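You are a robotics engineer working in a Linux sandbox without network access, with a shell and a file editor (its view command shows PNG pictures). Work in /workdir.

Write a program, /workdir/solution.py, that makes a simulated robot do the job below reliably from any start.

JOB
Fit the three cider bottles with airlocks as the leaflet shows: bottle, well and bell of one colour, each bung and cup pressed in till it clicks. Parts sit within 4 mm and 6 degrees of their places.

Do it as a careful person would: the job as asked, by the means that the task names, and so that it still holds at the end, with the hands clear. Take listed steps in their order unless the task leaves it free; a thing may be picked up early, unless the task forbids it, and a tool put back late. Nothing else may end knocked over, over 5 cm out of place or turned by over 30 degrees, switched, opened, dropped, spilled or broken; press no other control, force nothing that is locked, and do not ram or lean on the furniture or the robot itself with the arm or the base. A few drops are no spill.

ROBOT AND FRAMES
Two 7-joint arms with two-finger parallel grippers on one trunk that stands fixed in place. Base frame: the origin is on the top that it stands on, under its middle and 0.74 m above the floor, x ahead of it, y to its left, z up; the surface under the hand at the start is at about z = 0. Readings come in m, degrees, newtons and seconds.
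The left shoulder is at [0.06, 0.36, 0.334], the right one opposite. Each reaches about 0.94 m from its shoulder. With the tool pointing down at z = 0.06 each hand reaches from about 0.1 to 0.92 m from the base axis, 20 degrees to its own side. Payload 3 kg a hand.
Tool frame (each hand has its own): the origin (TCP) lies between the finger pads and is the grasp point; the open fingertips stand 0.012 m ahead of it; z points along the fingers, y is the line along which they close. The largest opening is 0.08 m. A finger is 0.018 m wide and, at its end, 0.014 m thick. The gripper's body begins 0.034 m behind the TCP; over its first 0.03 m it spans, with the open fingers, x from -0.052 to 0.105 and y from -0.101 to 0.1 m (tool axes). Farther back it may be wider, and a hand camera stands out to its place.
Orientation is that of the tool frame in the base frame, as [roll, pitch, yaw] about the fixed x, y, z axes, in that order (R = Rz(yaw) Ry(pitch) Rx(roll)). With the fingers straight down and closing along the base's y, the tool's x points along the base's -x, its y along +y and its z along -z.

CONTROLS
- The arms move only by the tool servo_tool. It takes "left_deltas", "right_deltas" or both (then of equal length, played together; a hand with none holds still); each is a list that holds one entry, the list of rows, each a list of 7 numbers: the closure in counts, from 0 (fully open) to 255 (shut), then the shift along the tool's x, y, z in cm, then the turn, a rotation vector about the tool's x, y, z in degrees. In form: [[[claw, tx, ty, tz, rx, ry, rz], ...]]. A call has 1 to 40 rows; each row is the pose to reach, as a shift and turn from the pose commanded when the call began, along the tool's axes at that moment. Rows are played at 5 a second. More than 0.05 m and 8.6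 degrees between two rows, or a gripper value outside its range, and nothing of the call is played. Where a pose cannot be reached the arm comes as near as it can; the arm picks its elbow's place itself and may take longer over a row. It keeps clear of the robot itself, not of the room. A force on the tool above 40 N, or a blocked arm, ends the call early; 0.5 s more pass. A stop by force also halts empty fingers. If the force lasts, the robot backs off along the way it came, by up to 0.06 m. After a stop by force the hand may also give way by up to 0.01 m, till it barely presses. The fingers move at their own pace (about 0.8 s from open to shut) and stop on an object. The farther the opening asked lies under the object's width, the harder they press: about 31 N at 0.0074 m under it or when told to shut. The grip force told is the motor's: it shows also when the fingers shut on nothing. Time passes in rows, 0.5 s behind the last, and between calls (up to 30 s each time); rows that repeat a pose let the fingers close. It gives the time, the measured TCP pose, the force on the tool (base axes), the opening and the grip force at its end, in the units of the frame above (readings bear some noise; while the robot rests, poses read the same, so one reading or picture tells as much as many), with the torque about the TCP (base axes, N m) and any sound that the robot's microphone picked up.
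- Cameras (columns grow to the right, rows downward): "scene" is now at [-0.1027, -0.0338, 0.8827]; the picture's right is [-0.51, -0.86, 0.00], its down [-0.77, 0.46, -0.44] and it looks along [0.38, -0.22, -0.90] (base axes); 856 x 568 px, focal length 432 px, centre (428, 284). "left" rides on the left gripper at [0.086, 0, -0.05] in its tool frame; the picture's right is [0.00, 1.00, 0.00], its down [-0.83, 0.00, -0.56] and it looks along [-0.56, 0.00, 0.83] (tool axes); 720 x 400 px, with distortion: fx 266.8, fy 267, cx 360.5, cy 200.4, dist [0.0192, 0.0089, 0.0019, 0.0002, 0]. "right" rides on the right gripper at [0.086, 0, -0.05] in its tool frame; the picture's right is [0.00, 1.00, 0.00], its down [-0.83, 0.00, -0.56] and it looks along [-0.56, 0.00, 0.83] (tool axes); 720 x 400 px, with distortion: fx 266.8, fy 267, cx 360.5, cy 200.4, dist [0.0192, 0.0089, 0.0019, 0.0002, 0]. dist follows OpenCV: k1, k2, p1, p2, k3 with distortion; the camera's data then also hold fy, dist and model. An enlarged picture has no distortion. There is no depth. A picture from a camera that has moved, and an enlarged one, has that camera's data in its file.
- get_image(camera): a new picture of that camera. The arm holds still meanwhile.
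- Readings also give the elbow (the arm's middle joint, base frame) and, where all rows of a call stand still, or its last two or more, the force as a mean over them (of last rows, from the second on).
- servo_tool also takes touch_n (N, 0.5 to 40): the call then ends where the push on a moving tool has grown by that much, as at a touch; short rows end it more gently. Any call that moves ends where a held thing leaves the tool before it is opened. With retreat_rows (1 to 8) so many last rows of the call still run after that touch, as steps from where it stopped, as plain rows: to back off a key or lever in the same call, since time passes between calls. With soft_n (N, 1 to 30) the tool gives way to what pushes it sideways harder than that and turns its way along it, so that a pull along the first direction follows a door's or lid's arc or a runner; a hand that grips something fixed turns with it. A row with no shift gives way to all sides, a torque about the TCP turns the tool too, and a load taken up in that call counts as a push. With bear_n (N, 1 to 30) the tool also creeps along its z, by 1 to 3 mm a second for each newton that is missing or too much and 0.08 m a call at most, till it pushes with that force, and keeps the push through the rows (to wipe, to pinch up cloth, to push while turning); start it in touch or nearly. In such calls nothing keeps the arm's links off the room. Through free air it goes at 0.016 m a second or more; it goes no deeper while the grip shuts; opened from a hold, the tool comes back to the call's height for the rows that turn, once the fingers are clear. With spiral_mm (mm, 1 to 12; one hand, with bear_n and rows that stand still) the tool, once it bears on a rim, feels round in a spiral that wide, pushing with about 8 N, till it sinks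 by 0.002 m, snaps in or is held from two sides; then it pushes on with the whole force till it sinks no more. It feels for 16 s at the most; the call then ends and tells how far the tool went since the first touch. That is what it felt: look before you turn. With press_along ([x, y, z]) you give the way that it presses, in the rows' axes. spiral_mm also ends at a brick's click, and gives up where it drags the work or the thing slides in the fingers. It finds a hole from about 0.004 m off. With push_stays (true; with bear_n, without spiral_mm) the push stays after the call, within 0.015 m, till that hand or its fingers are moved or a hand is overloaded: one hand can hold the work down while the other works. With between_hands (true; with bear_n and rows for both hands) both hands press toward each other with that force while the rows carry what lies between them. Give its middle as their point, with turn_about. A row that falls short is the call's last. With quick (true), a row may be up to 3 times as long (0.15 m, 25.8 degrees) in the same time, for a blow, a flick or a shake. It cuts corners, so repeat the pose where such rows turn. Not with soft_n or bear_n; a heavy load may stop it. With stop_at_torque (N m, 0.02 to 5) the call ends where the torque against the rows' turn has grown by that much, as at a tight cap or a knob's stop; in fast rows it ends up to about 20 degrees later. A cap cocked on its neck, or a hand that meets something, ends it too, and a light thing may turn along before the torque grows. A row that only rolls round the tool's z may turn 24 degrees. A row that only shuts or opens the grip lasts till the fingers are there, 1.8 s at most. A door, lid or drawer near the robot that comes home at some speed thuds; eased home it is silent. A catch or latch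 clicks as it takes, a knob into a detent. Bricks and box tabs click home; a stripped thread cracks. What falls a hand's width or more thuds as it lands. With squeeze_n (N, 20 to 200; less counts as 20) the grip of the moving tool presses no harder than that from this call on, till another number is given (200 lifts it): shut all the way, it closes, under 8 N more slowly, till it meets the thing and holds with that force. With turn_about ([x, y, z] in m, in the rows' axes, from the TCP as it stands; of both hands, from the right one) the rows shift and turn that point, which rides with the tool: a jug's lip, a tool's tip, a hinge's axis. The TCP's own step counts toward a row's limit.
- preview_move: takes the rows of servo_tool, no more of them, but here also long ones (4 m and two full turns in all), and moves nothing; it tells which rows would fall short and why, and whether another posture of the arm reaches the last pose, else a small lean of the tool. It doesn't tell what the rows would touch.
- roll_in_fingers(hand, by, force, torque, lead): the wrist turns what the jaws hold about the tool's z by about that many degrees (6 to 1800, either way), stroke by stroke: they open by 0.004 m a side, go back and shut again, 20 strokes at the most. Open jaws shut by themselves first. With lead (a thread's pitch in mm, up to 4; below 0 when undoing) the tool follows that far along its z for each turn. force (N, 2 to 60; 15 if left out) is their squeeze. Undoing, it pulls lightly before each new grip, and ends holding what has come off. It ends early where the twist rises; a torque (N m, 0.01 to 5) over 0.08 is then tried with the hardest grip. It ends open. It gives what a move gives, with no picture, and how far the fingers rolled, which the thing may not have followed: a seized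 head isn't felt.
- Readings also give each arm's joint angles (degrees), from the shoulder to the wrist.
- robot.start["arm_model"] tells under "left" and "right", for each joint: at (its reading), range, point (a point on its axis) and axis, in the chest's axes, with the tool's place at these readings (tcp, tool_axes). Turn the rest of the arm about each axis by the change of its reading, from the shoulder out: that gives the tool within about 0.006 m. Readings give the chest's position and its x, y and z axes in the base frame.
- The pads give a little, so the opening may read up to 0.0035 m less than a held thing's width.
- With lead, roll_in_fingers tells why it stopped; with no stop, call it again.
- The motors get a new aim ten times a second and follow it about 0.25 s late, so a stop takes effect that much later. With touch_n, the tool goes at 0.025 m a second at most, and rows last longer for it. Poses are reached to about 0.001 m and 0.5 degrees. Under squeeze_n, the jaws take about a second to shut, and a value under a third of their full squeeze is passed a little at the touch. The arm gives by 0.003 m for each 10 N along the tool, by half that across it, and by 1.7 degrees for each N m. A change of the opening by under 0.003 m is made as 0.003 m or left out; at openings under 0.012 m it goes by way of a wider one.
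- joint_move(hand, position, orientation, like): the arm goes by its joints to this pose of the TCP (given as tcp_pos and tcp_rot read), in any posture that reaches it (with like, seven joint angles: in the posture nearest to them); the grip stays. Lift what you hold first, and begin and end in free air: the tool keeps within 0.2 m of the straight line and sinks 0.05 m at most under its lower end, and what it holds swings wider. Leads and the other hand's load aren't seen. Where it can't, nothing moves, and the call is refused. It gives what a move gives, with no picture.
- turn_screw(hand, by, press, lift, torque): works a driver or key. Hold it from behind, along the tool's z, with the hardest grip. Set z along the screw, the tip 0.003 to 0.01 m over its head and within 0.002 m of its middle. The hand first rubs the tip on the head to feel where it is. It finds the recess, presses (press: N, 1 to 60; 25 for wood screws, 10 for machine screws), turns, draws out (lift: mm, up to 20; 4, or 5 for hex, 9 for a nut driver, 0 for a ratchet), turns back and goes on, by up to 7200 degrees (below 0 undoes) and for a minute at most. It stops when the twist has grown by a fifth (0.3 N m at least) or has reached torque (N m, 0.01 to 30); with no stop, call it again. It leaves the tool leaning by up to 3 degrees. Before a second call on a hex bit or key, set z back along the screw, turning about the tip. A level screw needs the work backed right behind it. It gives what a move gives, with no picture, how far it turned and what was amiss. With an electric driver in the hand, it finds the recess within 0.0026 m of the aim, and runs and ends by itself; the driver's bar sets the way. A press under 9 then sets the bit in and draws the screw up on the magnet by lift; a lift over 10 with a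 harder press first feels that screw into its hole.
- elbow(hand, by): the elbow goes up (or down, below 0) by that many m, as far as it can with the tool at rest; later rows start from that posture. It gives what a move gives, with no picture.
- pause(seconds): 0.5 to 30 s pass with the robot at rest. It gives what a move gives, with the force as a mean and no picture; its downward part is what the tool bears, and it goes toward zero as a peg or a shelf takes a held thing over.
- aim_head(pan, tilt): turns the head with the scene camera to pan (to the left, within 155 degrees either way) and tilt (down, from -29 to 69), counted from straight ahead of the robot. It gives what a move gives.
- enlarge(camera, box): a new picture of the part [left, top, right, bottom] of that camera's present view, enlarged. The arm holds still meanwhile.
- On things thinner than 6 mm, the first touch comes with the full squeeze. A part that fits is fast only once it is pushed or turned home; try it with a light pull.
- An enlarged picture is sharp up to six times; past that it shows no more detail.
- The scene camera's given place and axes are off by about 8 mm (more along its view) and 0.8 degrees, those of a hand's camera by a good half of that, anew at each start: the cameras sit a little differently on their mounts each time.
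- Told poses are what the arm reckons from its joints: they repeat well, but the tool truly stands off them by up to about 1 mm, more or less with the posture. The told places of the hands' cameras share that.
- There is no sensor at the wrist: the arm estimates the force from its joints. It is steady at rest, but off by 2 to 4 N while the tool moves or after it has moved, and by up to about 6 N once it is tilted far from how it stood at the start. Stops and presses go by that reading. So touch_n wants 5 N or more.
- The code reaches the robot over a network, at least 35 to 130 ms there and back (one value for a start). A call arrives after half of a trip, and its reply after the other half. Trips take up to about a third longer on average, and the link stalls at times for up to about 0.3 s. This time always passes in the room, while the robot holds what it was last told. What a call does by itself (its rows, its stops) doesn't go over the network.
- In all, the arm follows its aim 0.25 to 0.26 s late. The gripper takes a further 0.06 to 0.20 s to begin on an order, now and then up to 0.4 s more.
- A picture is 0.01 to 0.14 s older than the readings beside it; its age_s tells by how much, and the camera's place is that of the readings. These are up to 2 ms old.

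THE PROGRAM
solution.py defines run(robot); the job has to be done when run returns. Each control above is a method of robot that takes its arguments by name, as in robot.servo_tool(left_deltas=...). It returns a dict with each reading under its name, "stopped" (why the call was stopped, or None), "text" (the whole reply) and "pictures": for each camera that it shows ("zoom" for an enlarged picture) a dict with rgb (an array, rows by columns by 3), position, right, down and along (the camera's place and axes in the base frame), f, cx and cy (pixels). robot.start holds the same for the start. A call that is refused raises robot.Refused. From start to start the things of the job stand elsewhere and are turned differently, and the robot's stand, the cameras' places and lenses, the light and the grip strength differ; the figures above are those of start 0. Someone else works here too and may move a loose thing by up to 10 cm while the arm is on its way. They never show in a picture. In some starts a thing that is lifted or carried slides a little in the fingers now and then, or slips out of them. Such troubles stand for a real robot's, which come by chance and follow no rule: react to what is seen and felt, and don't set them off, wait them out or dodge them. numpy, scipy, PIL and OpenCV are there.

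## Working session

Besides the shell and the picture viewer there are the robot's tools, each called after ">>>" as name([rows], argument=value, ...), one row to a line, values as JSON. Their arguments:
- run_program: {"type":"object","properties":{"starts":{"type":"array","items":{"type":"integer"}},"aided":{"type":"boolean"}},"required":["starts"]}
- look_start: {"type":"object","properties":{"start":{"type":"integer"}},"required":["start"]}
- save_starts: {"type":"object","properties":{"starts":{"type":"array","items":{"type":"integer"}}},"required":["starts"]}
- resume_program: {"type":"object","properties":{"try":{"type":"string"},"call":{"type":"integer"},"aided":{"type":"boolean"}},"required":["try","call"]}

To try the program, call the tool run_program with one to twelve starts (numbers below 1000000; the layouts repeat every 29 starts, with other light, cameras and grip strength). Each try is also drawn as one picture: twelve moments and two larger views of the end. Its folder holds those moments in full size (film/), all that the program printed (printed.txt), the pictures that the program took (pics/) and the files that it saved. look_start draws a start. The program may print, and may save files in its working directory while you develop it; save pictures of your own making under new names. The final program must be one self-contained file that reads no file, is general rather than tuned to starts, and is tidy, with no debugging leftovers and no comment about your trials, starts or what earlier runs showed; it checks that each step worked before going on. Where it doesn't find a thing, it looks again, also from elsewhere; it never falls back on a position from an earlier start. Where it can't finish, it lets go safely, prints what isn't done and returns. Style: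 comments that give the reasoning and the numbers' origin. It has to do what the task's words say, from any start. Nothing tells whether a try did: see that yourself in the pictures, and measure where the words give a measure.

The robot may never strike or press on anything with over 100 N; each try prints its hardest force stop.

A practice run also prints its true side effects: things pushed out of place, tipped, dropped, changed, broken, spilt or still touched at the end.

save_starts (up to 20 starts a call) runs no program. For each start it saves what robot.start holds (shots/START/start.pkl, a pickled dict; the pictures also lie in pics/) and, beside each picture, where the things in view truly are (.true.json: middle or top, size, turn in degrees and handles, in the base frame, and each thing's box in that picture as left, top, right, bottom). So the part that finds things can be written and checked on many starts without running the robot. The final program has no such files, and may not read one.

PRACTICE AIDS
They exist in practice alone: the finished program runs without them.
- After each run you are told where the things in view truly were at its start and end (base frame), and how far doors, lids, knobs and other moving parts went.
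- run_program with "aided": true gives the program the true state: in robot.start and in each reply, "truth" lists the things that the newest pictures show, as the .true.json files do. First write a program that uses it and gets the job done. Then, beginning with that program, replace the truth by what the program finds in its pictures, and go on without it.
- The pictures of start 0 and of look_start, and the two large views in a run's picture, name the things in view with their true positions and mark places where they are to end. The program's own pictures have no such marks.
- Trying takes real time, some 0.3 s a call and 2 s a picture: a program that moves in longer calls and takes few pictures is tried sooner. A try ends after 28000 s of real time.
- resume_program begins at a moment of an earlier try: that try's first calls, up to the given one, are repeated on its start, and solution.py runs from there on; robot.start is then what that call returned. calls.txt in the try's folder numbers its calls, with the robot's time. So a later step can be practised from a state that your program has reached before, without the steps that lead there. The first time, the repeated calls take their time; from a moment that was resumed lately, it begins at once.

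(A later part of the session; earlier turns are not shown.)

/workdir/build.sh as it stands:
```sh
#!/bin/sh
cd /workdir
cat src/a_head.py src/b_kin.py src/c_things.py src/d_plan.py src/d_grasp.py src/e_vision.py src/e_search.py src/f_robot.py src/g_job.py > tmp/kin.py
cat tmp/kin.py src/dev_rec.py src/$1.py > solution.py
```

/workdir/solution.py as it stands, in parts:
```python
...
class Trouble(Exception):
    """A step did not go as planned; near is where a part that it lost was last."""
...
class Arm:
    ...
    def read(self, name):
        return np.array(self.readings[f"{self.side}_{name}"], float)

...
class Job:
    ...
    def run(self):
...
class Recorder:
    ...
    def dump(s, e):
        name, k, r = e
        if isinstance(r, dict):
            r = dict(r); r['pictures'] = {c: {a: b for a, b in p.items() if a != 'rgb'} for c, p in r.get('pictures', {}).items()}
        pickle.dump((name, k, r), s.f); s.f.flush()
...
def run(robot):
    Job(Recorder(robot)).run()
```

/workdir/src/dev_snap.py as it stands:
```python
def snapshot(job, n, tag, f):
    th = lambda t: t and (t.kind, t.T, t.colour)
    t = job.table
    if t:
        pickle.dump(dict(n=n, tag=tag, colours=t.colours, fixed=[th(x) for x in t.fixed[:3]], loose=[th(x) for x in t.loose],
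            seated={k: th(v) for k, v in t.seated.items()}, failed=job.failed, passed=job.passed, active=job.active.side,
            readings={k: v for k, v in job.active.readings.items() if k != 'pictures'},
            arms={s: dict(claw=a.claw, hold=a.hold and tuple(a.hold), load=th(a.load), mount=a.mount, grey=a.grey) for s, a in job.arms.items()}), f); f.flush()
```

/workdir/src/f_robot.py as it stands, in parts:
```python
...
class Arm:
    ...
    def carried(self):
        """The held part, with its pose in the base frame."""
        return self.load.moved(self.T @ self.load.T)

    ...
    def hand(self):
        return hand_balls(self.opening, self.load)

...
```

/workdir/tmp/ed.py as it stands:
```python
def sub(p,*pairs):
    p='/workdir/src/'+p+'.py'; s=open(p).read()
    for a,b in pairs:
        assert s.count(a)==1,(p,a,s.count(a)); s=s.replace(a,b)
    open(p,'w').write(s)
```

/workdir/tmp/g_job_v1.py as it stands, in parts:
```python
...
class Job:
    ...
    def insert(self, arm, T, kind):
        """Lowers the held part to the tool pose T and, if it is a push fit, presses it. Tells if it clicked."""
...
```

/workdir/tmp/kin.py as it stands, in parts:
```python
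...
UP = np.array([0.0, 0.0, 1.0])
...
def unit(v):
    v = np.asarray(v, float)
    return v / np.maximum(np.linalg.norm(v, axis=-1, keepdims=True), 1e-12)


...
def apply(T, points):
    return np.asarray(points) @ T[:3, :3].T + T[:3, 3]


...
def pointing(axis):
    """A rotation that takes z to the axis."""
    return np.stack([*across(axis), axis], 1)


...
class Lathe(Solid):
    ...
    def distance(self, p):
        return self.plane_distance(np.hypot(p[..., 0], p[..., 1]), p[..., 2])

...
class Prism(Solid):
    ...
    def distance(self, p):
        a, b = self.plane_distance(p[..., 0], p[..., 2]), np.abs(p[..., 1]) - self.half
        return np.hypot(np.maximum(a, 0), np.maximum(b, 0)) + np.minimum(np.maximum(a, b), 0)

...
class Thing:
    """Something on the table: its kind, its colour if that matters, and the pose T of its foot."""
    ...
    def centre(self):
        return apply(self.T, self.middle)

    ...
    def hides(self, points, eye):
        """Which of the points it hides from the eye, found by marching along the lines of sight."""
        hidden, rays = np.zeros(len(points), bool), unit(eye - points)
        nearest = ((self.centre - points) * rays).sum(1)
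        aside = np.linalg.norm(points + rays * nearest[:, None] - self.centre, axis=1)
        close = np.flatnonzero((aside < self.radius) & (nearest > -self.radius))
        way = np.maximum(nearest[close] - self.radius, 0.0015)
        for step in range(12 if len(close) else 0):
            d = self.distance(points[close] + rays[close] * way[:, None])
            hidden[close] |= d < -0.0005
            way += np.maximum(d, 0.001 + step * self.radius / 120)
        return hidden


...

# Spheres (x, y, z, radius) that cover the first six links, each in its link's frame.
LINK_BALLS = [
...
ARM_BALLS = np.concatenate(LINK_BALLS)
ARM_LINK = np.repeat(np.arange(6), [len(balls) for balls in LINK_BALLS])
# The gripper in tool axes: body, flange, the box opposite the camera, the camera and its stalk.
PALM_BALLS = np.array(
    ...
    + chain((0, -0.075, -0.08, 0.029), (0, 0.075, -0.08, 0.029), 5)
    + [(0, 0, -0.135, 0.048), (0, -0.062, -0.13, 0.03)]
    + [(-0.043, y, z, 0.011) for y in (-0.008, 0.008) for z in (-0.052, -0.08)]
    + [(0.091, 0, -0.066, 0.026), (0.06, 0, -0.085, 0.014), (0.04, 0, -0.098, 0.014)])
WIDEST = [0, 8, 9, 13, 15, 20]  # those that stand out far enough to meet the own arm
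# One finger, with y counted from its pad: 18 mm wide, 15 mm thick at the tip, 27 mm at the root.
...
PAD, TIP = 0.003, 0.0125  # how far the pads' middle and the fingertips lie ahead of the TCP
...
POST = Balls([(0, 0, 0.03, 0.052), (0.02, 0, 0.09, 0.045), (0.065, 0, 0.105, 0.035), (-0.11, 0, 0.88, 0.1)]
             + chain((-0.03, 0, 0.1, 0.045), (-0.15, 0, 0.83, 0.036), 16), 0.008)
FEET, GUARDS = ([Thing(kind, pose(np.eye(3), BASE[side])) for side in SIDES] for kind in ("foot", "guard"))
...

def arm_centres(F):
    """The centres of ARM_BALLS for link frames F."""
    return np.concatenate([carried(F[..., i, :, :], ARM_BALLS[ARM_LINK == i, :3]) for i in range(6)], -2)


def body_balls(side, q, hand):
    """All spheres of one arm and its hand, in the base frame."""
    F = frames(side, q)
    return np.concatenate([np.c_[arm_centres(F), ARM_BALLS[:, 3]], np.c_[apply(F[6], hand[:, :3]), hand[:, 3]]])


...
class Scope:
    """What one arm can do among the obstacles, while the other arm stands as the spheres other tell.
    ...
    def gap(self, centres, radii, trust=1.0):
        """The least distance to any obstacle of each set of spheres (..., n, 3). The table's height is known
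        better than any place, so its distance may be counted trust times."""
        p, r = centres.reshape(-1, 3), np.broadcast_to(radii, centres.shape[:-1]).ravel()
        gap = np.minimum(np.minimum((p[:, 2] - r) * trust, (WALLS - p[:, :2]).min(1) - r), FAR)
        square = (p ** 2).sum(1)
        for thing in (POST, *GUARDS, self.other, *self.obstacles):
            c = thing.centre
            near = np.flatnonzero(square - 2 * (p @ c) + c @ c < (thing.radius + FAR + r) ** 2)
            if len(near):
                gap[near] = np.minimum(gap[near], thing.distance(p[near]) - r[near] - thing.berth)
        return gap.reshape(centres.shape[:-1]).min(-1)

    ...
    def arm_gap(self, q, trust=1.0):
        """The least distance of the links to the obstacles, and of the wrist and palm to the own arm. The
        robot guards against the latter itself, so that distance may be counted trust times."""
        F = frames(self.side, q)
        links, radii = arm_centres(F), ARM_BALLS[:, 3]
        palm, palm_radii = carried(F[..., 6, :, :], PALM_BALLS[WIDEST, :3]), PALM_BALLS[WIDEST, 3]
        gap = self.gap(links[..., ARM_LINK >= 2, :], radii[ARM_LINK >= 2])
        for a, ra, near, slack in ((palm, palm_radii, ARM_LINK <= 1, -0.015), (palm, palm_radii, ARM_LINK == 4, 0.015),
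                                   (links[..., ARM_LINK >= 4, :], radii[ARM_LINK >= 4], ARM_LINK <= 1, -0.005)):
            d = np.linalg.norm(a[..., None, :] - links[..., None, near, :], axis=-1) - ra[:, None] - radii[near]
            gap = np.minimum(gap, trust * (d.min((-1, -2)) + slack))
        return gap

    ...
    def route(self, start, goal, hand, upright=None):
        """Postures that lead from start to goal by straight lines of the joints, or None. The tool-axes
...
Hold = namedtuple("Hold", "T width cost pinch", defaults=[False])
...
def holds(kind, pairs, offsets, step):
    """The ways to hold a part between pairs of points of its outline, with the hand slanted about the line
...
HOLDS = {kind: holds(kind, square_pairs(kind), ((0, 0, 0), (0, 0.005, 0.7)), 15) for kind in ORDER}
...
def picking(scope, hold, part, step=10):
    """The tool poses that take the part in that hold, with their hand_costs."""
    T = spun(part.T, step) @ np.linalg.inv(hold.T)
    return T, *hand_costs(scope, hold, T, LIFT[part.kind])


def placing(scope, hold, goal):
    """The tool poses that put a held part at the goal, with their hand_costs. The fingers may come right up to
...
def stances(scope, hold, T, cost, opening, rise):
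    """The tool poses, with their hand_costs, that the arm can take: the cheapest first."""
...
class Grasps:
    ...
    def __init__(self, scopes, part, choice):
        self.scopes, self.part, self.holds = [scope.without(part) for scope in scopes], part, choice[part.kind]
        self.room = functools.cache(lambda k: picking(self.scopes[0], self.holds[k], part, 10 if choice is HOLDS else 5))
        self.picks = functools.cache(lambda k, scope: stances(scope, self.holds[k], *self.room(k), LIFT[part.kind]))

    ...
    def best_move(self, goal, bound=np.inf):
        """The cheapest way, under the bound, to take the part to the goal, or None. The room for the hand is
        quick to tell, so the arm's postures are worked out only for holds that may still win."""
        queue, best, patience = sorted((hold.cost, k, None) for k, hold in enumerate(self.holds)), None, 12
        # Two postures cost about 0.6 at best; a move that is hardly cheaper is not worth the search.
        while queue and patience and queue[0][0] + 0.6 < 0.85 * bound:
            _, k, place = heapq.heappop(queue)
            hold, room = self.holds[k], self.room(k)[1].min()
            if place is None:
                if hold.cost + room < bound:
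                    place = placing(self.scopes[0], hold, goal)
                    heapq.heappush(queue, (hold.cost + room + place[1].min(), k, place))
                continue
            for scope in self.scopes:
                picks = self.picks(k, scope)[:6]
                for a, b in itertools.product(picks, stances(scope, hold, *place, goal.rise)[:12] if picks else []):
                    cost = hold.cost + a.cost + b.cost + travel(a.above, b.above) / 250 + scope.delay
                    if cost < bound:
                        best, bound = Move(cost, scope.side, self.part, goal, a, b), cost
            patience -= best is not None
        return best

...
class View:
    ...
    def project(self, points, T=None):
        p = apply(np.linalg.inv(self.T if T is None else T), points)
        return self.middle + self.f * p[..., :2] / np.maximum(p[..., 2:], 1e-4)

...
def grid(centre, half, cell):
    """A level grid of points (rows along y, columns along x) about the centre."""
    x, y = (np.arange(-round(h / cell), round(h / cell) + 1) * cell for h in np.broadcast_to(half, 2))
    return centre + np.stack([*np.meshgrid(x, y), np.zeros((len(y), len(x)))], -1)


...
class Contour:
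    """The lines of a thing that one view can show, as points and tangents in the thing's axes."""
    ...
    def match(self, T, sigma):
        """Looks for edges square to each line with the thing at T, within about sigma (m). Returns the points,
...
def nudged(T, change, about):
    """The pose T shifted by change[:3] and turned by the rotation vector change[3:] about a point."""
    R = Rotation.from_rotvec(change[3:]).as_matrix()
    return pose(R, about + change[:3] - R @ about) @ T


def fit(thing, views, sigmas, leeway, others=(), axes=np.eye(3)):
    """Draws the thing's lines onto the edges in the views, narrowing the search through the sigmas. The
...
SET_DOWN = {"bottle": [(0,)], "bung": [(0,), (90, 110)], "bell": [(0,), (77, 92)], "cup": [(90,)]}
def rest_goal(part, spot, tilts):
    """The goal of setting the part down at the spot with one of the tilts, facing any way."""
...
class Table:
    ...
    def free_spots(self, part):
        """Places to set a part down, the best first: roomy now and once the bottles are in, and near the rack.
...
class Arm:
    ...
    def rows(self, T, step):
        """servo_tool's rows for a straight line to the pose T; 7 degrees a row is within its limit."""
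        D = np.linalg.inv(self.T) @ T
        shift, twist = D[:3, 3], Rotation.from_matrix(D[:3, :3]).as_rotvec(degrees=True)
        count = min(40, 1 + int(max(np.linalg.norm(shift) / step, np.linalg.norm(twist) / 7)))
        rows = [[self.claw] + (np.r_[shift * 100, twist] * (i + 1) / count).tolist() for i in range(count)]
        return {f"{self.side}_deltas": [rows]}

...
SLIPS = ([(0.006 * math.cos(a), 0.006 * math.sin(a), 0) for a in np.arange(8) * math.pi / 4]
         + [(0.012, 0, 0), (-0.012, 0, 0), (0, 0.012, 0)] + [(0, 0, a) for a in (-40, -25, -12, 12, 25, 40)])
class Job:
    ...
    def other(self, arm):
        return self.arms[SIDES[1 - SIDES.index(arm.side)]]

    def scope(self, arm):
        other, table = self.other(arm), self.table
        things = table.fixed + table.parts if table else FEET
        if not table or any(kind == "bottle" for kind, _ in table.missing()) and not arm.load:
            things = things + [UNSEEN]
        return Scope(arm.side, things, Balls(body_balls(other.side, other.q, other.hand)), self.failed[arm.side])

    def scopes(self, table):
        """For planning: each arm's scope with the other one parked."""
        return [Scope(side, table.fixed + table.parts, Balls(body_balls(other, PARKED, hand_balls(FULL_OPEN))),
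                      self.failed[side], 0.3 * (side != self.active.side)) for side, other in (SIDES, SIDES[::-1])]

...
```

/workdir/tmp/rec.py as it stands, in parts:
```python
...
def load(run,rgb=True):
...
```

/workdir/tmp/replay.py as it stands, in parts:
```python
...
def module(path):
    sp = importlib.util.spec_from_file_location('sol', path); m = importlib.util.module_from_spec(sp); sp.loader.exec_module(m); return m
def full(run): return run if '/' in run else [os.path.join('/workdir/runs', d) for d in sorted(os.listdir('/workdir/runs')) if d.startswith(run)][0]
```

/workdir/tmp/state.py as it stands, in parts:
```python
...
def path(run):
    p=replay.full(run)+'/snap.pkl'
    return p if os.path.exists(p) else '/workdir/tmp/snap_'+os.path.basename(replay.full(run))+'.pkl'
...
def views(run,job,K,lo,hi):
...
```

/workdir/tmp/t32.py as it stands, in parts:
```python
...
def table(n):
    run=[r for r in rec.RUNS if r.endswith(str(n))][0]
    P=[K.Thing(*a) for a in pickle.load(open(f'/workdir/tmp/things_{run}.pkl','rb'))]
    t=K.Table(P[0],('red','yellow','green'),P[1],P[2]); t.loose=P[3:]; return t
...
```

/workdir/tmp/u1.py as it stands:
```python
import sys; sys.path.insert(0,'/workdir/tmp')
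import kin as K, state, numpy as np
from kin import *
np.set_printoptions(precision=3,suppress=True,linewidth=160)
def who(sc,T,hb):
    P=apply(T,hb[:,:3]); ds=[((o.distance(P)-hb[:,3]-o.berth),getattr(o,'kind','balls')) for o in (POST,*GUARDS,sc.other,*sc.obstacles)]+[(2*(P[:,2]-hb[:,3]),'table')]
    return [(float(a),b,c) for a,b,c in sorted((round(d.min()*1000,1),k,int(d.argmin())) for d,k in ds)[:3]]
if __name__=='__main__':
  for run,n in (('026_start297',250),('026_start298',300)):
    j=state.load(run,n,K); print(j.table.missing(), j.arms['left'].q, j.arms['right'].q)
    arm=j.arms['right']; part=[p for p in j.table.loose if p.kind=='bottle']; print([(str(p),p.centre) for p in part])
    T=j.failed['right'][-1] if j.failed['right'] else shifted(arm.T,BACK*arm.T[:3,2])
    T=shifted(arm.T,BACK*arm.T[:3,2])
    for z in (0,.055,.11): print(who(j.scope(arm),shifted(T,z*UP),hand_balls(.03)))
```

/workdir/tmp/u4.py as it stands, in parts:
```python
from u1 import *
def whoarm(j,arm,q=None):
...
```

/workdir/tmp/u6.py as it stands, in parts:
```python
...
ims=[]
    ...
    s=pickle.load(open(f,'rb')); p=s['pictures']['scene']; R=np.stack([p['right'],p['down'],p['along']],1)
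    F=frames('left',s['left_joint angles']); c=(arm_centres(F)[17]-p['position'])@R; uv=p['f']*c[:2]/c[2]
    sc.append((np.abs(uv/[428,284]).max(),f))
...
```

View /workdir/tmp/m.jpg

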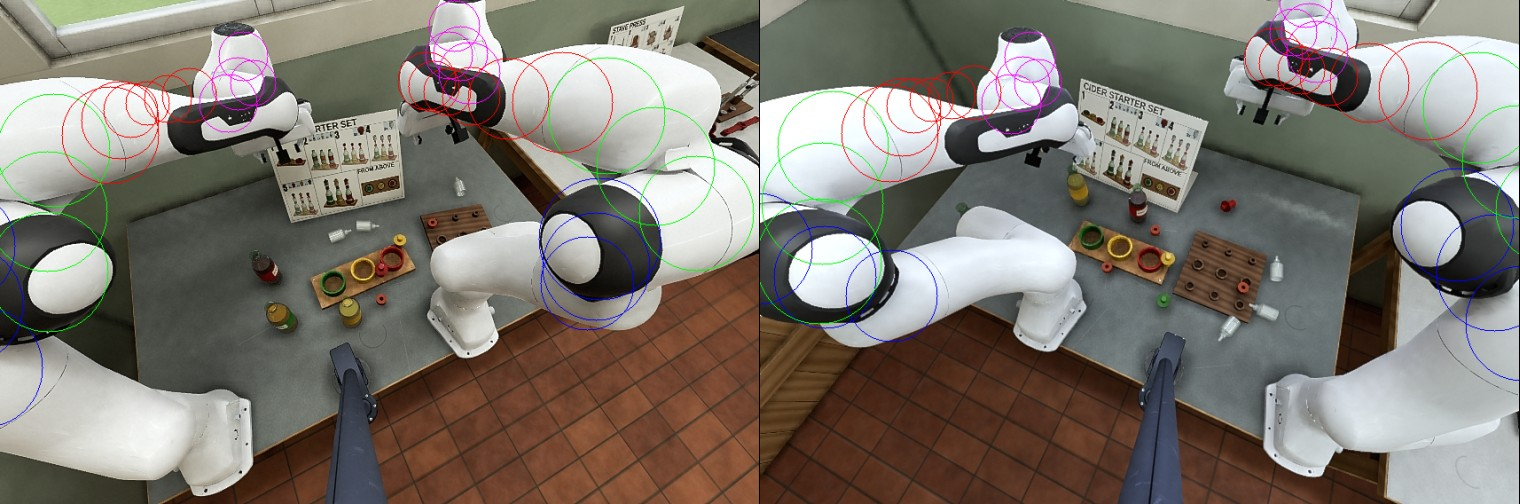

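```bash
cd /workdir; cat > tmp/e2.py <<'EOF'
import sys; sys.path.insert(0,'/workdir/tmp')
from ed import sub
sub('c_things',
('''# Spheres (x, y, z, radius) that cover the first six links, each in its link's frame.''',
 '''# Spheres (x, y, z, radius) that cover the first six links of the right arm, each in its link's frame.'''),
('''# The gripper in tool axes''','''# The left arm is its mirror image; the plane of the arm is square to the y and z of the links by turns.
MIRROR = {"left": np.where(ARM_LINK[:, None] % 2, [1, 1, -1], [1, -1, 1]), "right": 1}
# The gripper in tool axes'''),
('''    + [(0, 0, -0.135, 0.048), (0, -0.062, -0.13, 0.03)]
''','''    + [(0, 0, -0.135, 0.048), (0, -0.062, -0.13, 0.03), (0, 0.062, -0.13, 0.03)]
'''),
('''WIDEST = [0, 8, 9, 13, 15, 20]''','''WIDEST = [0, 8, 9, 13, 15, 16, 21]'''),
('''def arm_centres(F):
    """The centres of ARM_BALLS for link frames F."""
    return np.concatenate([carried(F[..., i, :, :], ARM_BALLS[ARM_LINK == i, :3]) for i in range(6)], -2)
''','''def arm_centres(side, F):
    """The centres of ARM_BALLS for link frames F."""
    centres = ARM_BALLS[:, :3] * MIRROR[side]
    return np.concatenate([carried(F[..., i, :, :], centres[ARM_LINK == i]) for i in range(6)], -2)
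'''),
('''    return np.concatenate([np.c_[arm_centres(F), ARM_BALLS[:, 3]], np.c_[apply(F[6], hand[:, :3]), hand[:, 3]]])
''','''    return np.r_[np.c_[arm_centres(side, F), ARM_BALLS[:, 3]], np.c_[apply(F[6], hand[:, :3]), hand[:, 3]]]
'''),
('''        for step in range(12 if len(close) else 0):
            d = self.distance(points[close] + rays[close] * way[:, None])
            hidden[close] |= d < -0.0005
            way += np.maximum(d, 0.001 + step * self.radius / 120)
        return hidden
''','''        stride = 0.001
        while len(close):
            d = self.distance(points[close] + rays[close] * way[:, None])
            hidden[close] = d < -0.0005
            way, stride = way + np.maximum(d, stride), stride + self.radius / 120
            going = ~hidden[close] & (way < nearest[close] + self.radius)
            close, way = close[going], way[going]
        return hidden
'''))
sub('d_plan',
('''links, radii = arm_centres(F), ARM_BALLS''','''links, radii = arm_centres(self.side, F), ARM_BALLS'''),
('''        for thing in (POST, *GUARDS, self.other, *self.obstacles):
''','''        for thing in filter(None, (POST, *GUARDS, self.other, *self.obstacles)):
'''),
('''        gap = self.gap(links[..., ARM_LINK >= 2, :], radii[ARM_LINK >= 2])
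''','''        gap = self.gap(links[..., ARM_LINK >= 2, :], radii[ARM_LINK >= 2])
        d = self.other.distance(palm.reshape(-1, 3)).reshape(palm.shape[:-1]) - palm_radii - self.other.berth
        gap = np.minimum(gap, d.min(-1))
'''),
('''        """The least distance of the links to the obstacles, and of the wrist and palm to the own arm. The
        robot guards against the latter itself, so that distance may be counted trust times."""
''','''        """The least distance of the links to the obstacles, of the palm to the other arm, and of the wrist and
        palm to the own arm. The robot guards against the last itself, so that may be counted trust times."""
'''))
sub('d_grasp',
('''        self.room = functools.cache(lambda k: picking(self.scopes[0], self.holds[k], part, 10 if choice is HOLDS else 5))
''','''        self.either = Scope(None, self.scopes[0].obstacles, None)  # the room for a hand is the same for both arms
        self.room = functools.cache(lambda k: picking(self.either, self.holds[k], part, 10 if choice is HOLDS else 5))
'''),
('''placing(self.scopes[0], hold, goal)''','''placing(self.either, hold, goal)'''))
EOF
python3 tmp/e2.py && ./build.sh dev_main && sed -i 's/arm_centres(F)/arm_centres("left",F)/' tmp/u6.py && sed -i 's/arm_centres(F)/arm_centres(arm.side,F)/' tmp/u4.py && python3 tmp/u6.py && cd tmp && python3 u4.py | head -6
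```

```text
snapshot 644 the left hand was held up: stopped in row 3 (left hand): the arm was blocked; the commanded pose is now the measured one
[ 31.7  36.2  23.5 107.8 -24.   39.3  67.1] [[-0.998  0.045  0.035  0.436]
 [ 0.045  0.999 -0.005 -0.154]
 [-0.035 -0.003 -0.999  0.096]
 [ 0.     0.     0.     1.   ]] [(-10.2, 'cup', 18, array([ 0.321, -0.099,  0.299])), (19.9, 'bell', 17, array([ 0.305, -0.074,  0.333])), (22.8, 'cup', 18, array([ 0.321, -0.099,  0.299]))] [(24.3, 'bottle', 21), (32.3, 'bung', 21), (36.9, 'bell', 44)]
[[ 0.998  0.063  0.001  0.618]
```

View /workdir/tmp/m.jpg

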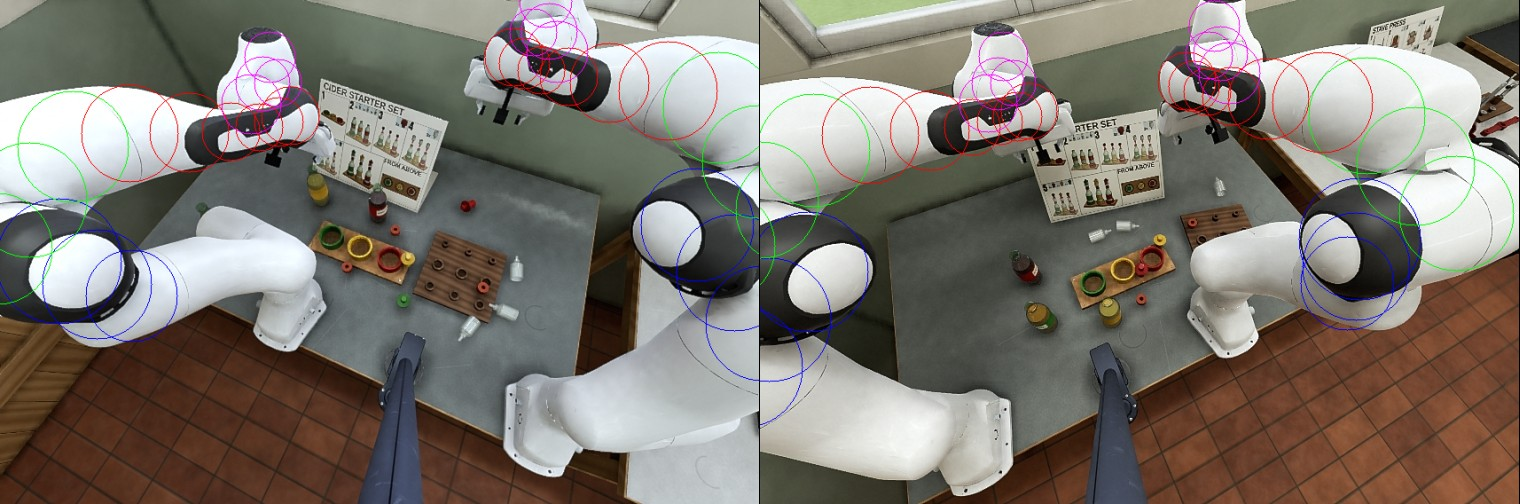

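```bash
cd /workdir && cat > tmp/hd.py <<'EOF'
"""collect in-hand and seat views of a run -> tmp/hd_RUN.pkl"""
import sys, os, pickle; sys.path.insert(0,'/workdir/tmp')
import rec, replay, numpy as np
def make(run):
    d=replay.full(run); m=replay.module(d+'/solution.py'); m.dev=m.print=lambda *a,**k:None
    R=replay.Rep(rec.load(d)); job=m.Job(R); out=[]; nominal={}; ns={'pickle':pickle}; exec(open('/workdir/src/dev_snap.py').read(),ns)
    f=open('/workdir/tmp/snap_'+os.path.basename(d)+'.pkl','wb')
    pick,held,proud,tr,init=m.Job.pick,m.Job.held,m.Job.proud,m.Job.transfer,m.Trouble.__init__
    def p(s,arm,*a):
        r=pick(s,arm,*a); nominal['h']=tuple(arm.hold); nominal['n']=R.n; return r
    def h(s,arm,v):
        r=held(s,arm,v); out.append(dict(what='held',n=R.n,pick=nominal['n'],side=arm.side,kind=arm.load.kind,colour=arm.load.colour,hold=nominal['h'],est=arm.load.T,truth=R.seen)); return r
    def pr(s,kind,colour,views):
        ns['snapshot'](s,R.n,'proud',f); r=proud(s,kind,colour,views); out.append(dict(what='proud',n=R.n,kind=kind,colour=colour,count=len(views),r=r)); return r
    def t(s,*a): ns['snapshot'](s,R.n,'move',f); return tr(s,*a)
    def i(s,text,near=None): init(s,text,near); ns['snapshot'](job,R.n,text,f)
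    m.Job.pick,m.Job.held,m.Job.proud,m.Job.transfer,m.Trouble.__init__=p,h,pr,t,i
    try: job.run()
    except replay.End as e: print(run,e)
    pickle.dump(out,open('/workdir/tmp/hd_'+os.path.basename(d)+'.pkl','wb')); print(run,len(out),flush=True)
for r in sys.argv[1:]: make(r)
EOF
export OMP_NUM_THREADS=1 OPENBLAS_NUM_THREADS=1
(for r in 026_start297 026_start298 026_start295 021_start147 026_start294 026_start291; do timeout 420 python3 tmp/hd.py $r; done > tmp/o1.txt 2>&1 &)
(for r in 026_start300 026_start290 021_start148 021_start151 026_start299; do timeout 420 python3 tmp/hd.py $r; done > tmp/o2.txt 2>&1 &)
for s in 294 297; do echo == $s; grep -E "MOVE|held|TROUBLE" runs/026_start$s/dev.txt | cut -c1-125 | sed -e 's/MOVE \(.*\) at .* cost/MOVE \1/' | head -$((s==294?26:70)); done
```

```text
== 294
[63] MOVE cup 5.3 slant 75 h 46.3 cpu 43
[94] t=123 held sup 0.59 slant 75 h 46.7 y 0.1/-0.00 w 0.0349 g 30.2 
[103] t=134 held sup 0.57 slant 73 h 48.2 y 0.1/0.00 w 0.0347 g 29.8 
[109] MOVE cup 6.4 slant -75 h 74.3 cpu 56
[133] servo_tool ['stopped in row 5 (right hand): the held thing left the tool']
TROUBLE the cup has slipped from the fingers [ 0.2967 -0.2979  0.0775]
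[138] MOVE cup 3.3 slant -45 h 52.0 cpu 66
[166] t=227 held sup 0.60 slant -46 h 52.8 y -0.9/0.01 w 0.0355 g 29.4 
[181] t=244 held sup 0.49 slant -45 h 52.1 y -0.5/0.01 w 0.0354 g 29.8 
[187] MOVE bung 7.8 slant -97 h 22.9 cpu 75
TROUBLE joint_move is refused for the left arm: it found no way there; nothing moved None
TROUBLE joint_move is refused for the left arm: it found no way there; nothing moved None
TROUBLE joint_move is refused for the left arm: it found no way there; nothing moved None
TROUBLE the bung is no longer where it was [ 0.1977 -0.3329  0.0148]
[230] MOVE bung 2.9 slant -60 h 29.0 cpu 97
[260] t=362 held sup 0.37 slant -62 h 28.9 y 0.6/-0.01 w 0.0226 g 29.8 
[272] t=376 held sup 0.36 slant -62 h 28.2 y 0.2/-0.00 w 0.0226 g 30.0 
[278] MOVE bung 5.9 slant -105 h 21.2 cpu 106
TROUBLE the bung lies otherwise than planned for None
[291] MOVE bung 7.5 slant 135 h 1.5 cpu 115
[321] t=447 held sup 0.44 slant 134 h 0.9 y 0.7/-0.01 w 0.0125 g 30.2 
[325] t=452 held sup 0.45 slant 134 h 1.4 y -0.3/-0.01 w 0.0125 g 29.6 
[331] MOVE yellow bottle 0.6 slant 0 h 156.0 cpu 121
[353] servo_tool ['stopped in row 6 (left hand): the held thing left the tool']
TROUBLE the yellow bottle has slipped from the fingers [0.4144 0.0454 0.1588]
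[359] MOVE red bottle 0.4 slant 0 h 156.0 cpu 122
== 297
[92] MOVE yellow bell 1.1 slant 30 h 54.0 cpu 42
[118] t=148 held sup 0.69 slant 29 h 55.3 y -0.0/-0.00 w 0.0167 g 35.1 
[128] t=160 held sup 0.66 slant 30 h 55.8 y -0.2/-0.00 w 0.0167 g 35.0 
[131] servo_tool ['stopped in row 5 (left hand): the held thing left the tool']
TROUBLE the yellow bell has slipped from the fingers [0.3225 0.4695 0.0417]
[136] MOVE cup 2.5 slant -75 h 73.0 cpu 50
[156] t=195 held sup 0.61 slant -75 h 72.8 y -0.2/0.00 w 0.0352 g 35.2 
[169] t=211 held sup 0.58 slant -77 h 72.2 y -0.4/0.01 w 0.0352 g 35.0 
[175] MOVE green bottle 0.7 slant 0 h 156.0 cpu 60
[189] t=239 held sup 0.68 slant 0 h 155.9 y -0.2/0.00 w 0.0284 g 35.0 
[195] t=246 held sup 0.68 slant 0 h 156.1 y -0.3/0.00 w 0.0282 g 35.1 
[198] t=248 held sup 0.64 slant -1 h 155.8 y -0.5/0.00 w 0.0282 g 34.4 
[204] MOVE yellow bottle 0.3 slant 0 h 156.0 cpu 62
[218] t=268 held sup 0.67 slant 0 h 156.0 y -0.1/-0.00 w 0.0279 g 34.6 
[223] t=274 held sup 0.66 slant 0 h 155.7 y 0.1/-0.00 w 0.0279 g 34.9 
[226] t=275 held sup 0.67 slant 0 h 155.8 y 0.1/-0.00 w 0.0279 g 34.9 
[232] MOVE red bottle 1.4 slant -30 h 156.0 cpu 65
TROUBLE the red bottle lies otherwise than planned for None
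[254] MOVE red bottle 1.2 slant -30 h 156.0 cpu 66
TROUBLE the red bottle lies otherwise than planned for None
[261] MOVE red bottle 1.4 slant 45 h 156.0 cpu 66
TROUBLE the red bottle lies otherwise than planned for None
[271] MOVE red bottle 1.5 slant -30 h 156.0 cpu 67
TROUBLE the red bottle lies otherwise than planned for None
[281] MOVE red bottle 1.6 slant 30 h 156.0 cpu 68
TROUBLE the red bottle lies otherwise than planned for None
[290] MOVE red bottle 1.7 slant 45 h 156.0 cpu 69
TROUBLE the red bottle lies otherwise than planned for None
[303] MOVE red bottle 1.8 slant -60 h 156.0 cpu 70
[324] t=390 held sup 0.50 slant -61 h 157.0 y -0.1/0.02 w 0.0288 g 35.3 
[332] t=399 held sup 0.60 slant -58 h 156.2 y 1.0/0.01 w 0.0288 g 35.4 
[335] t=400 held sup 0.60 slant -58 h 156.0 y 1.0/0.01 w 0.0288 g 34.6 
[341] MOVE bung 0.5 slant 15 h 26.5 cpu 74
[357] t=428 held sup 0.56 slant 15 h 25.8 y 0.1/0.00 w 0.0227 g 31.6 
[364] t=435 held sup 0.55 slant 15 h 26.1 y 1.7/0.01 w 0.0227 g 31.4 
[367] t=437 held sup 0.69 slant 15 h 25.7 y 1.3/0.01 w 0.0279 g 35.6 
[380] MOVE bung 0.9 slant 0 h 26.5 cpu 78
[397] t=466 held sup 0.47 slant 0 h 26.6 y 0.8/0.00 w 0.0222 g 35.0 
[403] t=473 held sup 0.46 slant 0 h 27.0 y 1.7/0.00 w 0.0222 g 34.9 
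[406] t=474 held sup 0.47 slant 0 h 27.0 y 1.6/0.00 w 0.0222 g 34.6 
[417] MOVE bung 4.0 slant -15 h 30.0 cpu 81
[448] t=523 held sup 0.48 slant -15 h 30.4 y -0.2/0.01 w 0.0238 g 34.9 
[455] t=530 held sup 0.47 slant -15 h 29.9 y -0.4/0.00 w 0.0238 g 35.1 
[458] t=532 held sup 0.66 slant -15 h 30.2 y -0.3/0.01 w 0.0273 g 35.0 
[470] MOVE cup 1.2 slant -45 h 45.0 cpu 88
[487] t=565 held sup 0.54 slant -45 h 44.6 y -0.2/0.00 w 0.0356 g 34.3 
[494] t=573 held sup 0.51 slant -45 h 45.6 y -0.0/0.00 w 0.0363 g 35.9 
[497] t=575 held sup 0.48 slant -45 h 45.7 y 0.0/0.00 w 0.0367 g 34.8 
[506] MOVE cup 1.8 slant 90 h 52.0 cpu 94
[533] t=615 held sup 0.47 slant 91 h 54.6 y 0.8/-0.00 w 0.0352 g 35.1 
[540] t=623 held sup 0.58 slant 87 h 54.5 y 0.1/-0.01 w 0.0359 g 35.1 
[543] t=624 held sup 0.61 slant 88 h 54.5 y -0.3/0.00 w 0.0365 g 35.2 
[549] MOVE cup 2.5 slant 75 h 46.3 cpu 98
[575] t=660 held sup 0.54 slant 75 h 46.8 y 0.2/-0.00 w 0.0348 g 35.2 
[583] t=668 held sup 0.67 slant 75 h 46.9 y -0.3/-0.00 w 0.0354 g 35.6 
[586] t=670 held sup 0.67 slant 75 h 46.4 y -0.0/0.00 w 0.0361 g 34.2 
[595] MOVE yellow bell 0.8 slant 30 h 54.0 cpu 102
[609] t=692 held sup 0.66 slant 30 h 56.3 y -0.2/-0.00 w 0.0167 g 35.1 
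[617] t=702 held sup 0.64 slant 29 h 55.3 y 0.1/-0.00 w 0.0167 g 35.0 
[620] t=704 held sup 0.67 slant 29 h 55.4 y -0.0/-0.00 w 0.0167 g 34.9 
[626] MOVE green bell 3.4 slant 60 h 54.0 cpu 105
[652] t=740 held sup 0.59 slant 59 h 53.9 y -0.5/0.01 w 0.0167 g 35.4 
[662] t=751 held sup 0.56 slant 59 h 53.5 y -0.5/0.01 w 0.0167 g 34.6 
[665] t=752 held sup 0.59 slant 59 h 53.4 y -0.5/0.01 w 0.0167 g 35.0 
[675] servo_tool ['the right tool went since the first touch: [-0.0008, 0.002, -0.0062]', 'stopped in row 2 (right hand): it 
[679] MOVE red bell 3.2 slant -30 h 54.0 cpu 108
[698] t=790 held sup 0.71 slant -30 h 53.6 y 0.8/-0.01 w 0.0167 g 35.0 
[707] t=801 held sup 0.42 slant -31 h 55.0 y 1.3/0.01 w 0.0167 g 34.8 
[710] t=803 held sup 0.49 slant -30 h 54.9 y 1.7/-0.00 w 0.0167 g 35.4 
[720] servo_tool ['the right tool went since the first touch: [0.0015, 0.0013, -0.007]', 'stopped in row 2 (right hand): it s
```

```bash
cd /workdir && cat > tmp/u7.py <<'EOF'
from u4 import *
j=state.load('026_start300',701,K,1); arm=j.arms['right']; print(arm.q,arm.T,arm.load.T); sc=j.scope(arm)
print(whoarm(j,arm),who(sc,arm.T,arm.hand),sc.arm_gap(arm.q,3))
part=arm.carried
for tilts in SET_DOWN['bell']:
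  for spot in j.table.free_spots(part)[:2]:
    goal=rest_goal(part,spot,tilts); hold=arm.hold._replace(T=arm.load.T)
    o=stances(sc,hold,*placing(sc,hold,goal),goal.rise); print(tilts,spot,len(o), o and sc.route(arm.q,o[0].above,arm.hand) is not None)
EOF
cd tmp; sleep 200; cat o1.txt o2.txt; python3 u7.py;  awk '/^\[336\] MOVE/,/^\[363\]/' ../runs/026_start299/dev.txt | cut -c1-230 | head -20;  awk '/^\[174\] MOVE/,/^\[23[0-9]\]/' ../runs/026_start298/dev.txt | cut -c1-200 | head -20
```

```text
026_start297 55
026_start298 78
026_start300 65
snapshot 702 no way is found for the right arm
[  4.5  -0.4  13.2 142.3  58.4 120.3  31.9] [[ 0.101  0.502 -0.859  0.262]
 [-0.059  0.865  0.498 -0.096]
 [ 0.993  0.     0.117  0.349]
 [ 0.     0.     0.     1.   ]] [[ 0.116 -0.004  0.993 -0.038]
 [ 0.     1.     0.004  0.   ]
 [-0.993 -0.     0.116 -0.013]
 [ 0.     0.     0.     1.   ]]
[(95.8, 'cup', 22, array([ 0.427, -0.192,  0.327])), (123.2, 'bung', 22, array([ 0.427, -0.192,  0.327])), (128.5, 'bottle', 22, array([ 0.427, -0.192,  0.327]))] [(20.3, 'cup', 64), (47.8, 'bell', 64), (48.6, 'cup', 64)] 0.06
(0,) [0.37 0.26 0.  ] 0 []
(0,) [0.3 0.3 0. ] 0 []
(77, 92) [0.37 0.26 0.  ] 0 []
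(77, 92) [0.3 0.3 0. ] 0 []
[336] MOVE bung at [0.27  0.07  0.032] tilt 0 -> green right cost 3.5 slant -30 h 26.5 cpu 69
[337] servo_tool ['stops so far: 1, the hardest at 40 N']
[338] joint_move ['stops so far: 1, the hardest at 40 N']
[339] joint_move ['stops so far: 1, the hardest at 40 N']
[340] joint_move ['stops so far: 1, the hardest at 40 N']
[341] joint_move ['stops so far: 1, the hardest at 40 N']
[342] joint_move ['stops so far: 1, the hardest at 40 N']
[343] t=390 relocate bung  sup 0.74
[345] servo_tool ['stops so far: 1, the hardest at 40 N']
[346] t=392 relocate bung  sup 0.77
[346] t=392 relocate bung  sup 0.75
[348] servo_tool ['stops so far: 1, the hardest at 40 N']
[349] t=394 relocate bung  sup 0.71
[349] t=394 relocate bung  sup 0.74
[350] servo_tool ['stops so far: 1, the hardest at 40 N']
[351] servo_tool ['stops so far: 1, the hardest at 40 N']
[352] t=398 held sup 0.63 slant -28 h 25.5 y -0.2/-0.01 w 0.0212 g 38.4 
TROUBLE no way is found for the right arm None
[353] servo_tool ['stops so far: 1, the hardest at 40 N']
TROUBLE no way is found for the right arm None
[174] MOVE cup at [ 0.257 -0.462  0.034] tilt 90 -> [ 0.469 -0.599  0.026] right cost 3.6 slant 120 h 9.5 cpu 71
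[188] t=268 relocate cup  sup 0.65
[191] t=270 relocate cup  sup 0.69
[191] t=270 relocate cup  sup 0.67
[194] t=272 relocate cup  sup 0.69
[194] t=272 relocate cup  sup 0.67
TROUBLE the fingers did not close on the cup as they should None
[197] MOVE cup at [ 0.258 -0.462  0.034] tilt 90 -> [ 0.193 -0.619  0.026] right cost 4.3 slant 120 h 9.5 cpu 79
[201] t=287 relocate cup  sup 0.67
TROUBLE the cup lies otherwise than planned for None
[202] MOVE cup at [ 0.243 -0.455  0.034] tilt 90 -> [ 0.483 -0.58   0.026] right cost 4.8 slant 120 h 9.5 cpu 89
[206] t=302 relocate cup  sup 0.65
[209] t=304 relocate cup  sup 0.68
[209] t=304 relocate cup  sup 0.68
[212] t=307 relocate cup  sup 0.66
[212] t=307 relocate cup  sup 0.69
[215] t=310 held sup 0.63 slant 121 h -1.6 y -0.2/-0.00 w 0.0070 g 41.0 
[219] t=314 held sup 0.62 slant 120 h -0.5 y 0.8/0.00 w 0.0070 g 41.8 
[225] t=322 relocate cup  sup 0.66
[225] MOVE yellow bottle at [0.13  0.055 0.083] tilt 0 -> yellow right cost 0.5 slant 15 h 156.0 cpu 96
```

```bash
cd /workdir && awk '/^\[307\] MOVE/,/^\[336\] MOVE/' runs/026_start299/dev.txt | cut -c1-260 | tail -12; cat > tmp/u8.py <<'EOF'
import sys; sys.path.insert(0,'/workdir/tmp')
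import rec,replay,numpy as np
run,lo,hi=sys.argv[1],int(sys.argv[2]),int(sys.argv[3]); side=sys.argv[4]
L=rec.load(replay.full(run),rgb=False)
for n in range(lo,hi+1):
    nm,k,r=L[n]
    if isinstance(r,str): print(n,nm,'REFUSED'); continue
    d=k.get(side+'_deltas'); a=(f'{len(d[0])}x {np.round(d[0][-1],2).tolist()}' if d else '')+' '+str({x:y for x,y in k.items() if 'delt' not in x and x not in('box','camera','position','orientation','like','hand')} or '')
    if side+'_tcp_pos' in r: print(n,nm,a,r[side+'_tcp_pos'],'F',r[side+'_contact_force'],'w',r[side+'_gripper_width'],r[side+'_grip_force'],(r.get('stopped') or '')[:60],'SNAP' if 'heard' in r['text'] else '')
EOF
python3 tmp/u8.py 026_start299 326 336 right
```

```text
TROUBLE no way is found for the right arm None
TROUBLE no way is found for the right arm None
[327] servo_tool ['stops so far: 1, the hardest at 40 N', 'stopped in row 26 (right hand): the force on the tool passed its limit at 40 N (the readings are from after the stop)']
[328] servo_tool ['stops so far: 1, the hardest at 40 N']
[329] servo_tool ['stops so far: 1, the hardest at 40 N']
TROUBLE the bung had to be left where it was [0.2712 0.0704 0.0338]
[330] joint_move ['stops so far: 1, the hardest at 40 N']
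[331] joint_move ['stops so far: 1, the hardest at 40 N']
[332] joint_move ['stops so far: 1, the hardest at 40 N']
[333] joint_move ['stops so far: 1, the hardest at 40 N']
[334] joint_move ['stops so far: 1, the hardest at 40 N']
[336] MOVE bung at [0.27  0.07  0.032] tilt 0 -> green right cost 3.5 slant -30 h 26.5 cpu 69
326 servo_tool 3x [255.0, -2.01, -0.03, -3.46, -0.0, -0.0, 0.0]  [0.2687, 0.0705, 0.1659] F [-1.7, -0.6, -0.4] w 0.0214 38.0  
327 servo_tool 28x [255.0, 6.87, 0.1, 11.85, 0.0, 0.0, -0.0] {'touch_n': 8} [0.268, 0.0701, 0.0463] F [-1.9, -0.4, 0.1] w 0.0214 38.6 stopped in row 26 (right hand): the force on the tool passed 
328 servo_tool 1x [118, 0, 0, 0, 0, 0, 0]  [0.268, 0.0701, 0.0463] F [-1.8, -0.4, 0.2] w 0.0432 0.1  
329 servo_tool 7x [118.0, 0.0, 0.0, -9.0, 0.0, 0.0, -0.0]  [0.31, 0.0537, 0.1246] F [-2.4, -0.1, -0.9] w 0.0432 0.0  
330 joint_move   [0.3458, 0.0469, 0.1821] F [-2.9, -0.3, 0.2] w 0.0432 0.0  
331 joint_move   [0.357, 0.0481, 0.2425] F [-0.1, 0.1, -0.4] w 0.0432 0.0  
332 joint_move   [0.3448, 0.0587, 0.2964] F [-1.6, 0.6, -1.7] w 0.0432 0.0  
333 joint_move   [0.3122, 0.0769, 0.3344] F [-0.7, -0.1, -0.5] w 0.0432 0.0  
334 joint_move   [0.2651, 0.1013, 0.3514] F [-1.1, -1.4, 0.2] w 0.0432 0.1  
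```

```bash
cd /workdir && cat > tmp/u7.py <<'EOF'
from u4 import *
j=state.load('026_start299',326,K,1); arm=j.arms['right']; print(arm.q,arm.T,arm.load.T); sc=j.scope(arm)
print(whoarm(j,arm),who(sc,arm.T,arm.hand),sc.arm_gap(arm.q,3))
part=arm.carried
for tilts in SET_DOWN['bung']:
  for spot in j.table.free_spots(part)[:2]:
    goal=rest_goal(part,spot,tilts); hold=arm.hold._replace(T=arm.load.T)
    o=stances(sc,hold,*placing(sc,hold,goal),goal.rise); print(tilts,spot,len(o), o and sc.route(arm.q,o[0].above,arm.hand) is not None)
EOF
cd tmp; sleep 240; cat o1.txt o2.txt; python3 u7.py
```

```text
026_start297 55
026_start298 78
026_start295 55
021_start147 65
026_start300 65
026_start290 59
021_start148 55
021_start151 57Traceback (most recent call last):
  File "/workdir/tmp/u7.py", line 2, in <module>
    j=state.load('026_start299',326,K,1); arm=j.arms['right']; print(arm.q,arm.T,arm.load.T); sc=j.scope(arm)
  File "/workdir/tmp/state.py", line 24, in load
    s=[x for x in snaps(run) if x['n']>=n][k]; print('snapshot',s['n'],s['tag'])
      ~~~~~~~~~~~~~~~~~~~~~~~~~~~~~~~~~~~~^^^
IndexError: list index out of range
```

```bash
cd /workdir && cat > tmp/u9.py <<'EOF'
"""in-hand hypotheses: dump metrics per view"""
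import sys,pickle,glob,os; sys.path.insert(0,'/workdir/tmp')
import kin as K, state, numpy as np
from kin import *
def region(part,v):
    if part.kind in('cup','bottle'): return 0
    c=v.project(part.centre[None])[0]
    R=pointing(unit(part.centre-v.eye)); P=part.centre+grid(np.zeros(3),.05,.001)@R.T
    return 0
def run(name):
    H=[h for h in pickle.load(open(f'/workdir/tmp/hd_{name}.pkl','rb')) if h['what']=='held']; j=state.load(name,0,K); out=[]
    for lo in range(0,len(H),8):
        hs=H[lo:lo+8]; V={v.n:v for v in state.views(name,j,K,hs[0]['n'],hs[-1]['n'])}
        for h in hs:
            v=V[h['n']]; hold=Hold(*h['hold']); sq=np.clip((v.opening+.001)/hold.width,.75,1) if h['kind']=='bung' else 1
            to=v.tool@np.diag([1,sq,1,1]); rows=[]
            for x,z,d in [(0,0,0)]+SLIPS:
                g=Thing(h['kind'],to@nudged(hold.T,np.array([x,0,z,0,math.radians(d),0]),PAD*UP),h['colour'])
                p,s=fit(g,[v],(0.002,0.001,0.0005),(0.0012,0.0004,0.0012,0.7,3,0.7),axes=v.tool[:3,:3])
                c=Contour(p,v); w=c.match(p.T,.0005)[3] if len(c.points)>1 else np.zeros(0)
                rows.append((np.linalg.inv(to)@p.T,len(w),w.sum()))
            out.append(dict(h,rows=rows,run=name,opening=v.opening,truth=None))
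    pickle.dump(out,open(f'/workdir/tmp/hm_{name}.pkl','wb'))
for n in sys.argv[1:]: run(n)
EOF
export OMP_NUM_THREADS=1 OPENBLAS_NUM_THREADS=1; cd tmp; time python3 u9.py 026_start297 026_start298 026_start300 026_start290 021_start147 2>&1 | tail -3; cat o1.txt o2.txt; python3 u7.py
```

```text
snapshot 60 move
snapshot 60 move
snapshot 64 move
026_start297 55
026_start298 78
026_start295 55
021_start147 65
026_start300 65
026_start290 59
021_start148 55
021_start151 57
snapshot 326 no way is found for the right arm
[-21.4  35.   76.2 137.4  -7.2  42.  -99.9] [[ 0.815 -0.341 -0.469  0.269]
 [-0.292 -0.94   0.177  0.07 ]
 [-0.502 -0.008 -0.865  0.166]
 [ 0.     0.     0.     1.   ]] [[-0.886  0.011 -0.464  0.016]
 [ 0.     1.     0.022 -0.002]
 [ 0.464  0.019 -0.886  0.024]
 [ 0.     0.     0.     1.   ]]
[(104.5, 'bung', 22, array([0.359, 0.037, 0.332])), (112.3, 'bottle', 22, array([0.359, 0.037, 0.332])), (123.8, 'leaflet', 22, array([0.359, 0.037, 0.332]))] [(17.0, 'bottle', 64), (24.0, 'bung', 67), (59.4, 'bung', 0)] 0.06
(0,) [0.32 0.46 0.  ] 0 []
(0,) [0.27 0.53 0.  ] 0 []
(90, 110) [0.32 0.46 0.  ] 0 []
(90, 110) [0.27 0.53 0.  ] 0 []
real	2m41.089s
user	1m39.579s
sys	0m1.870s
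```

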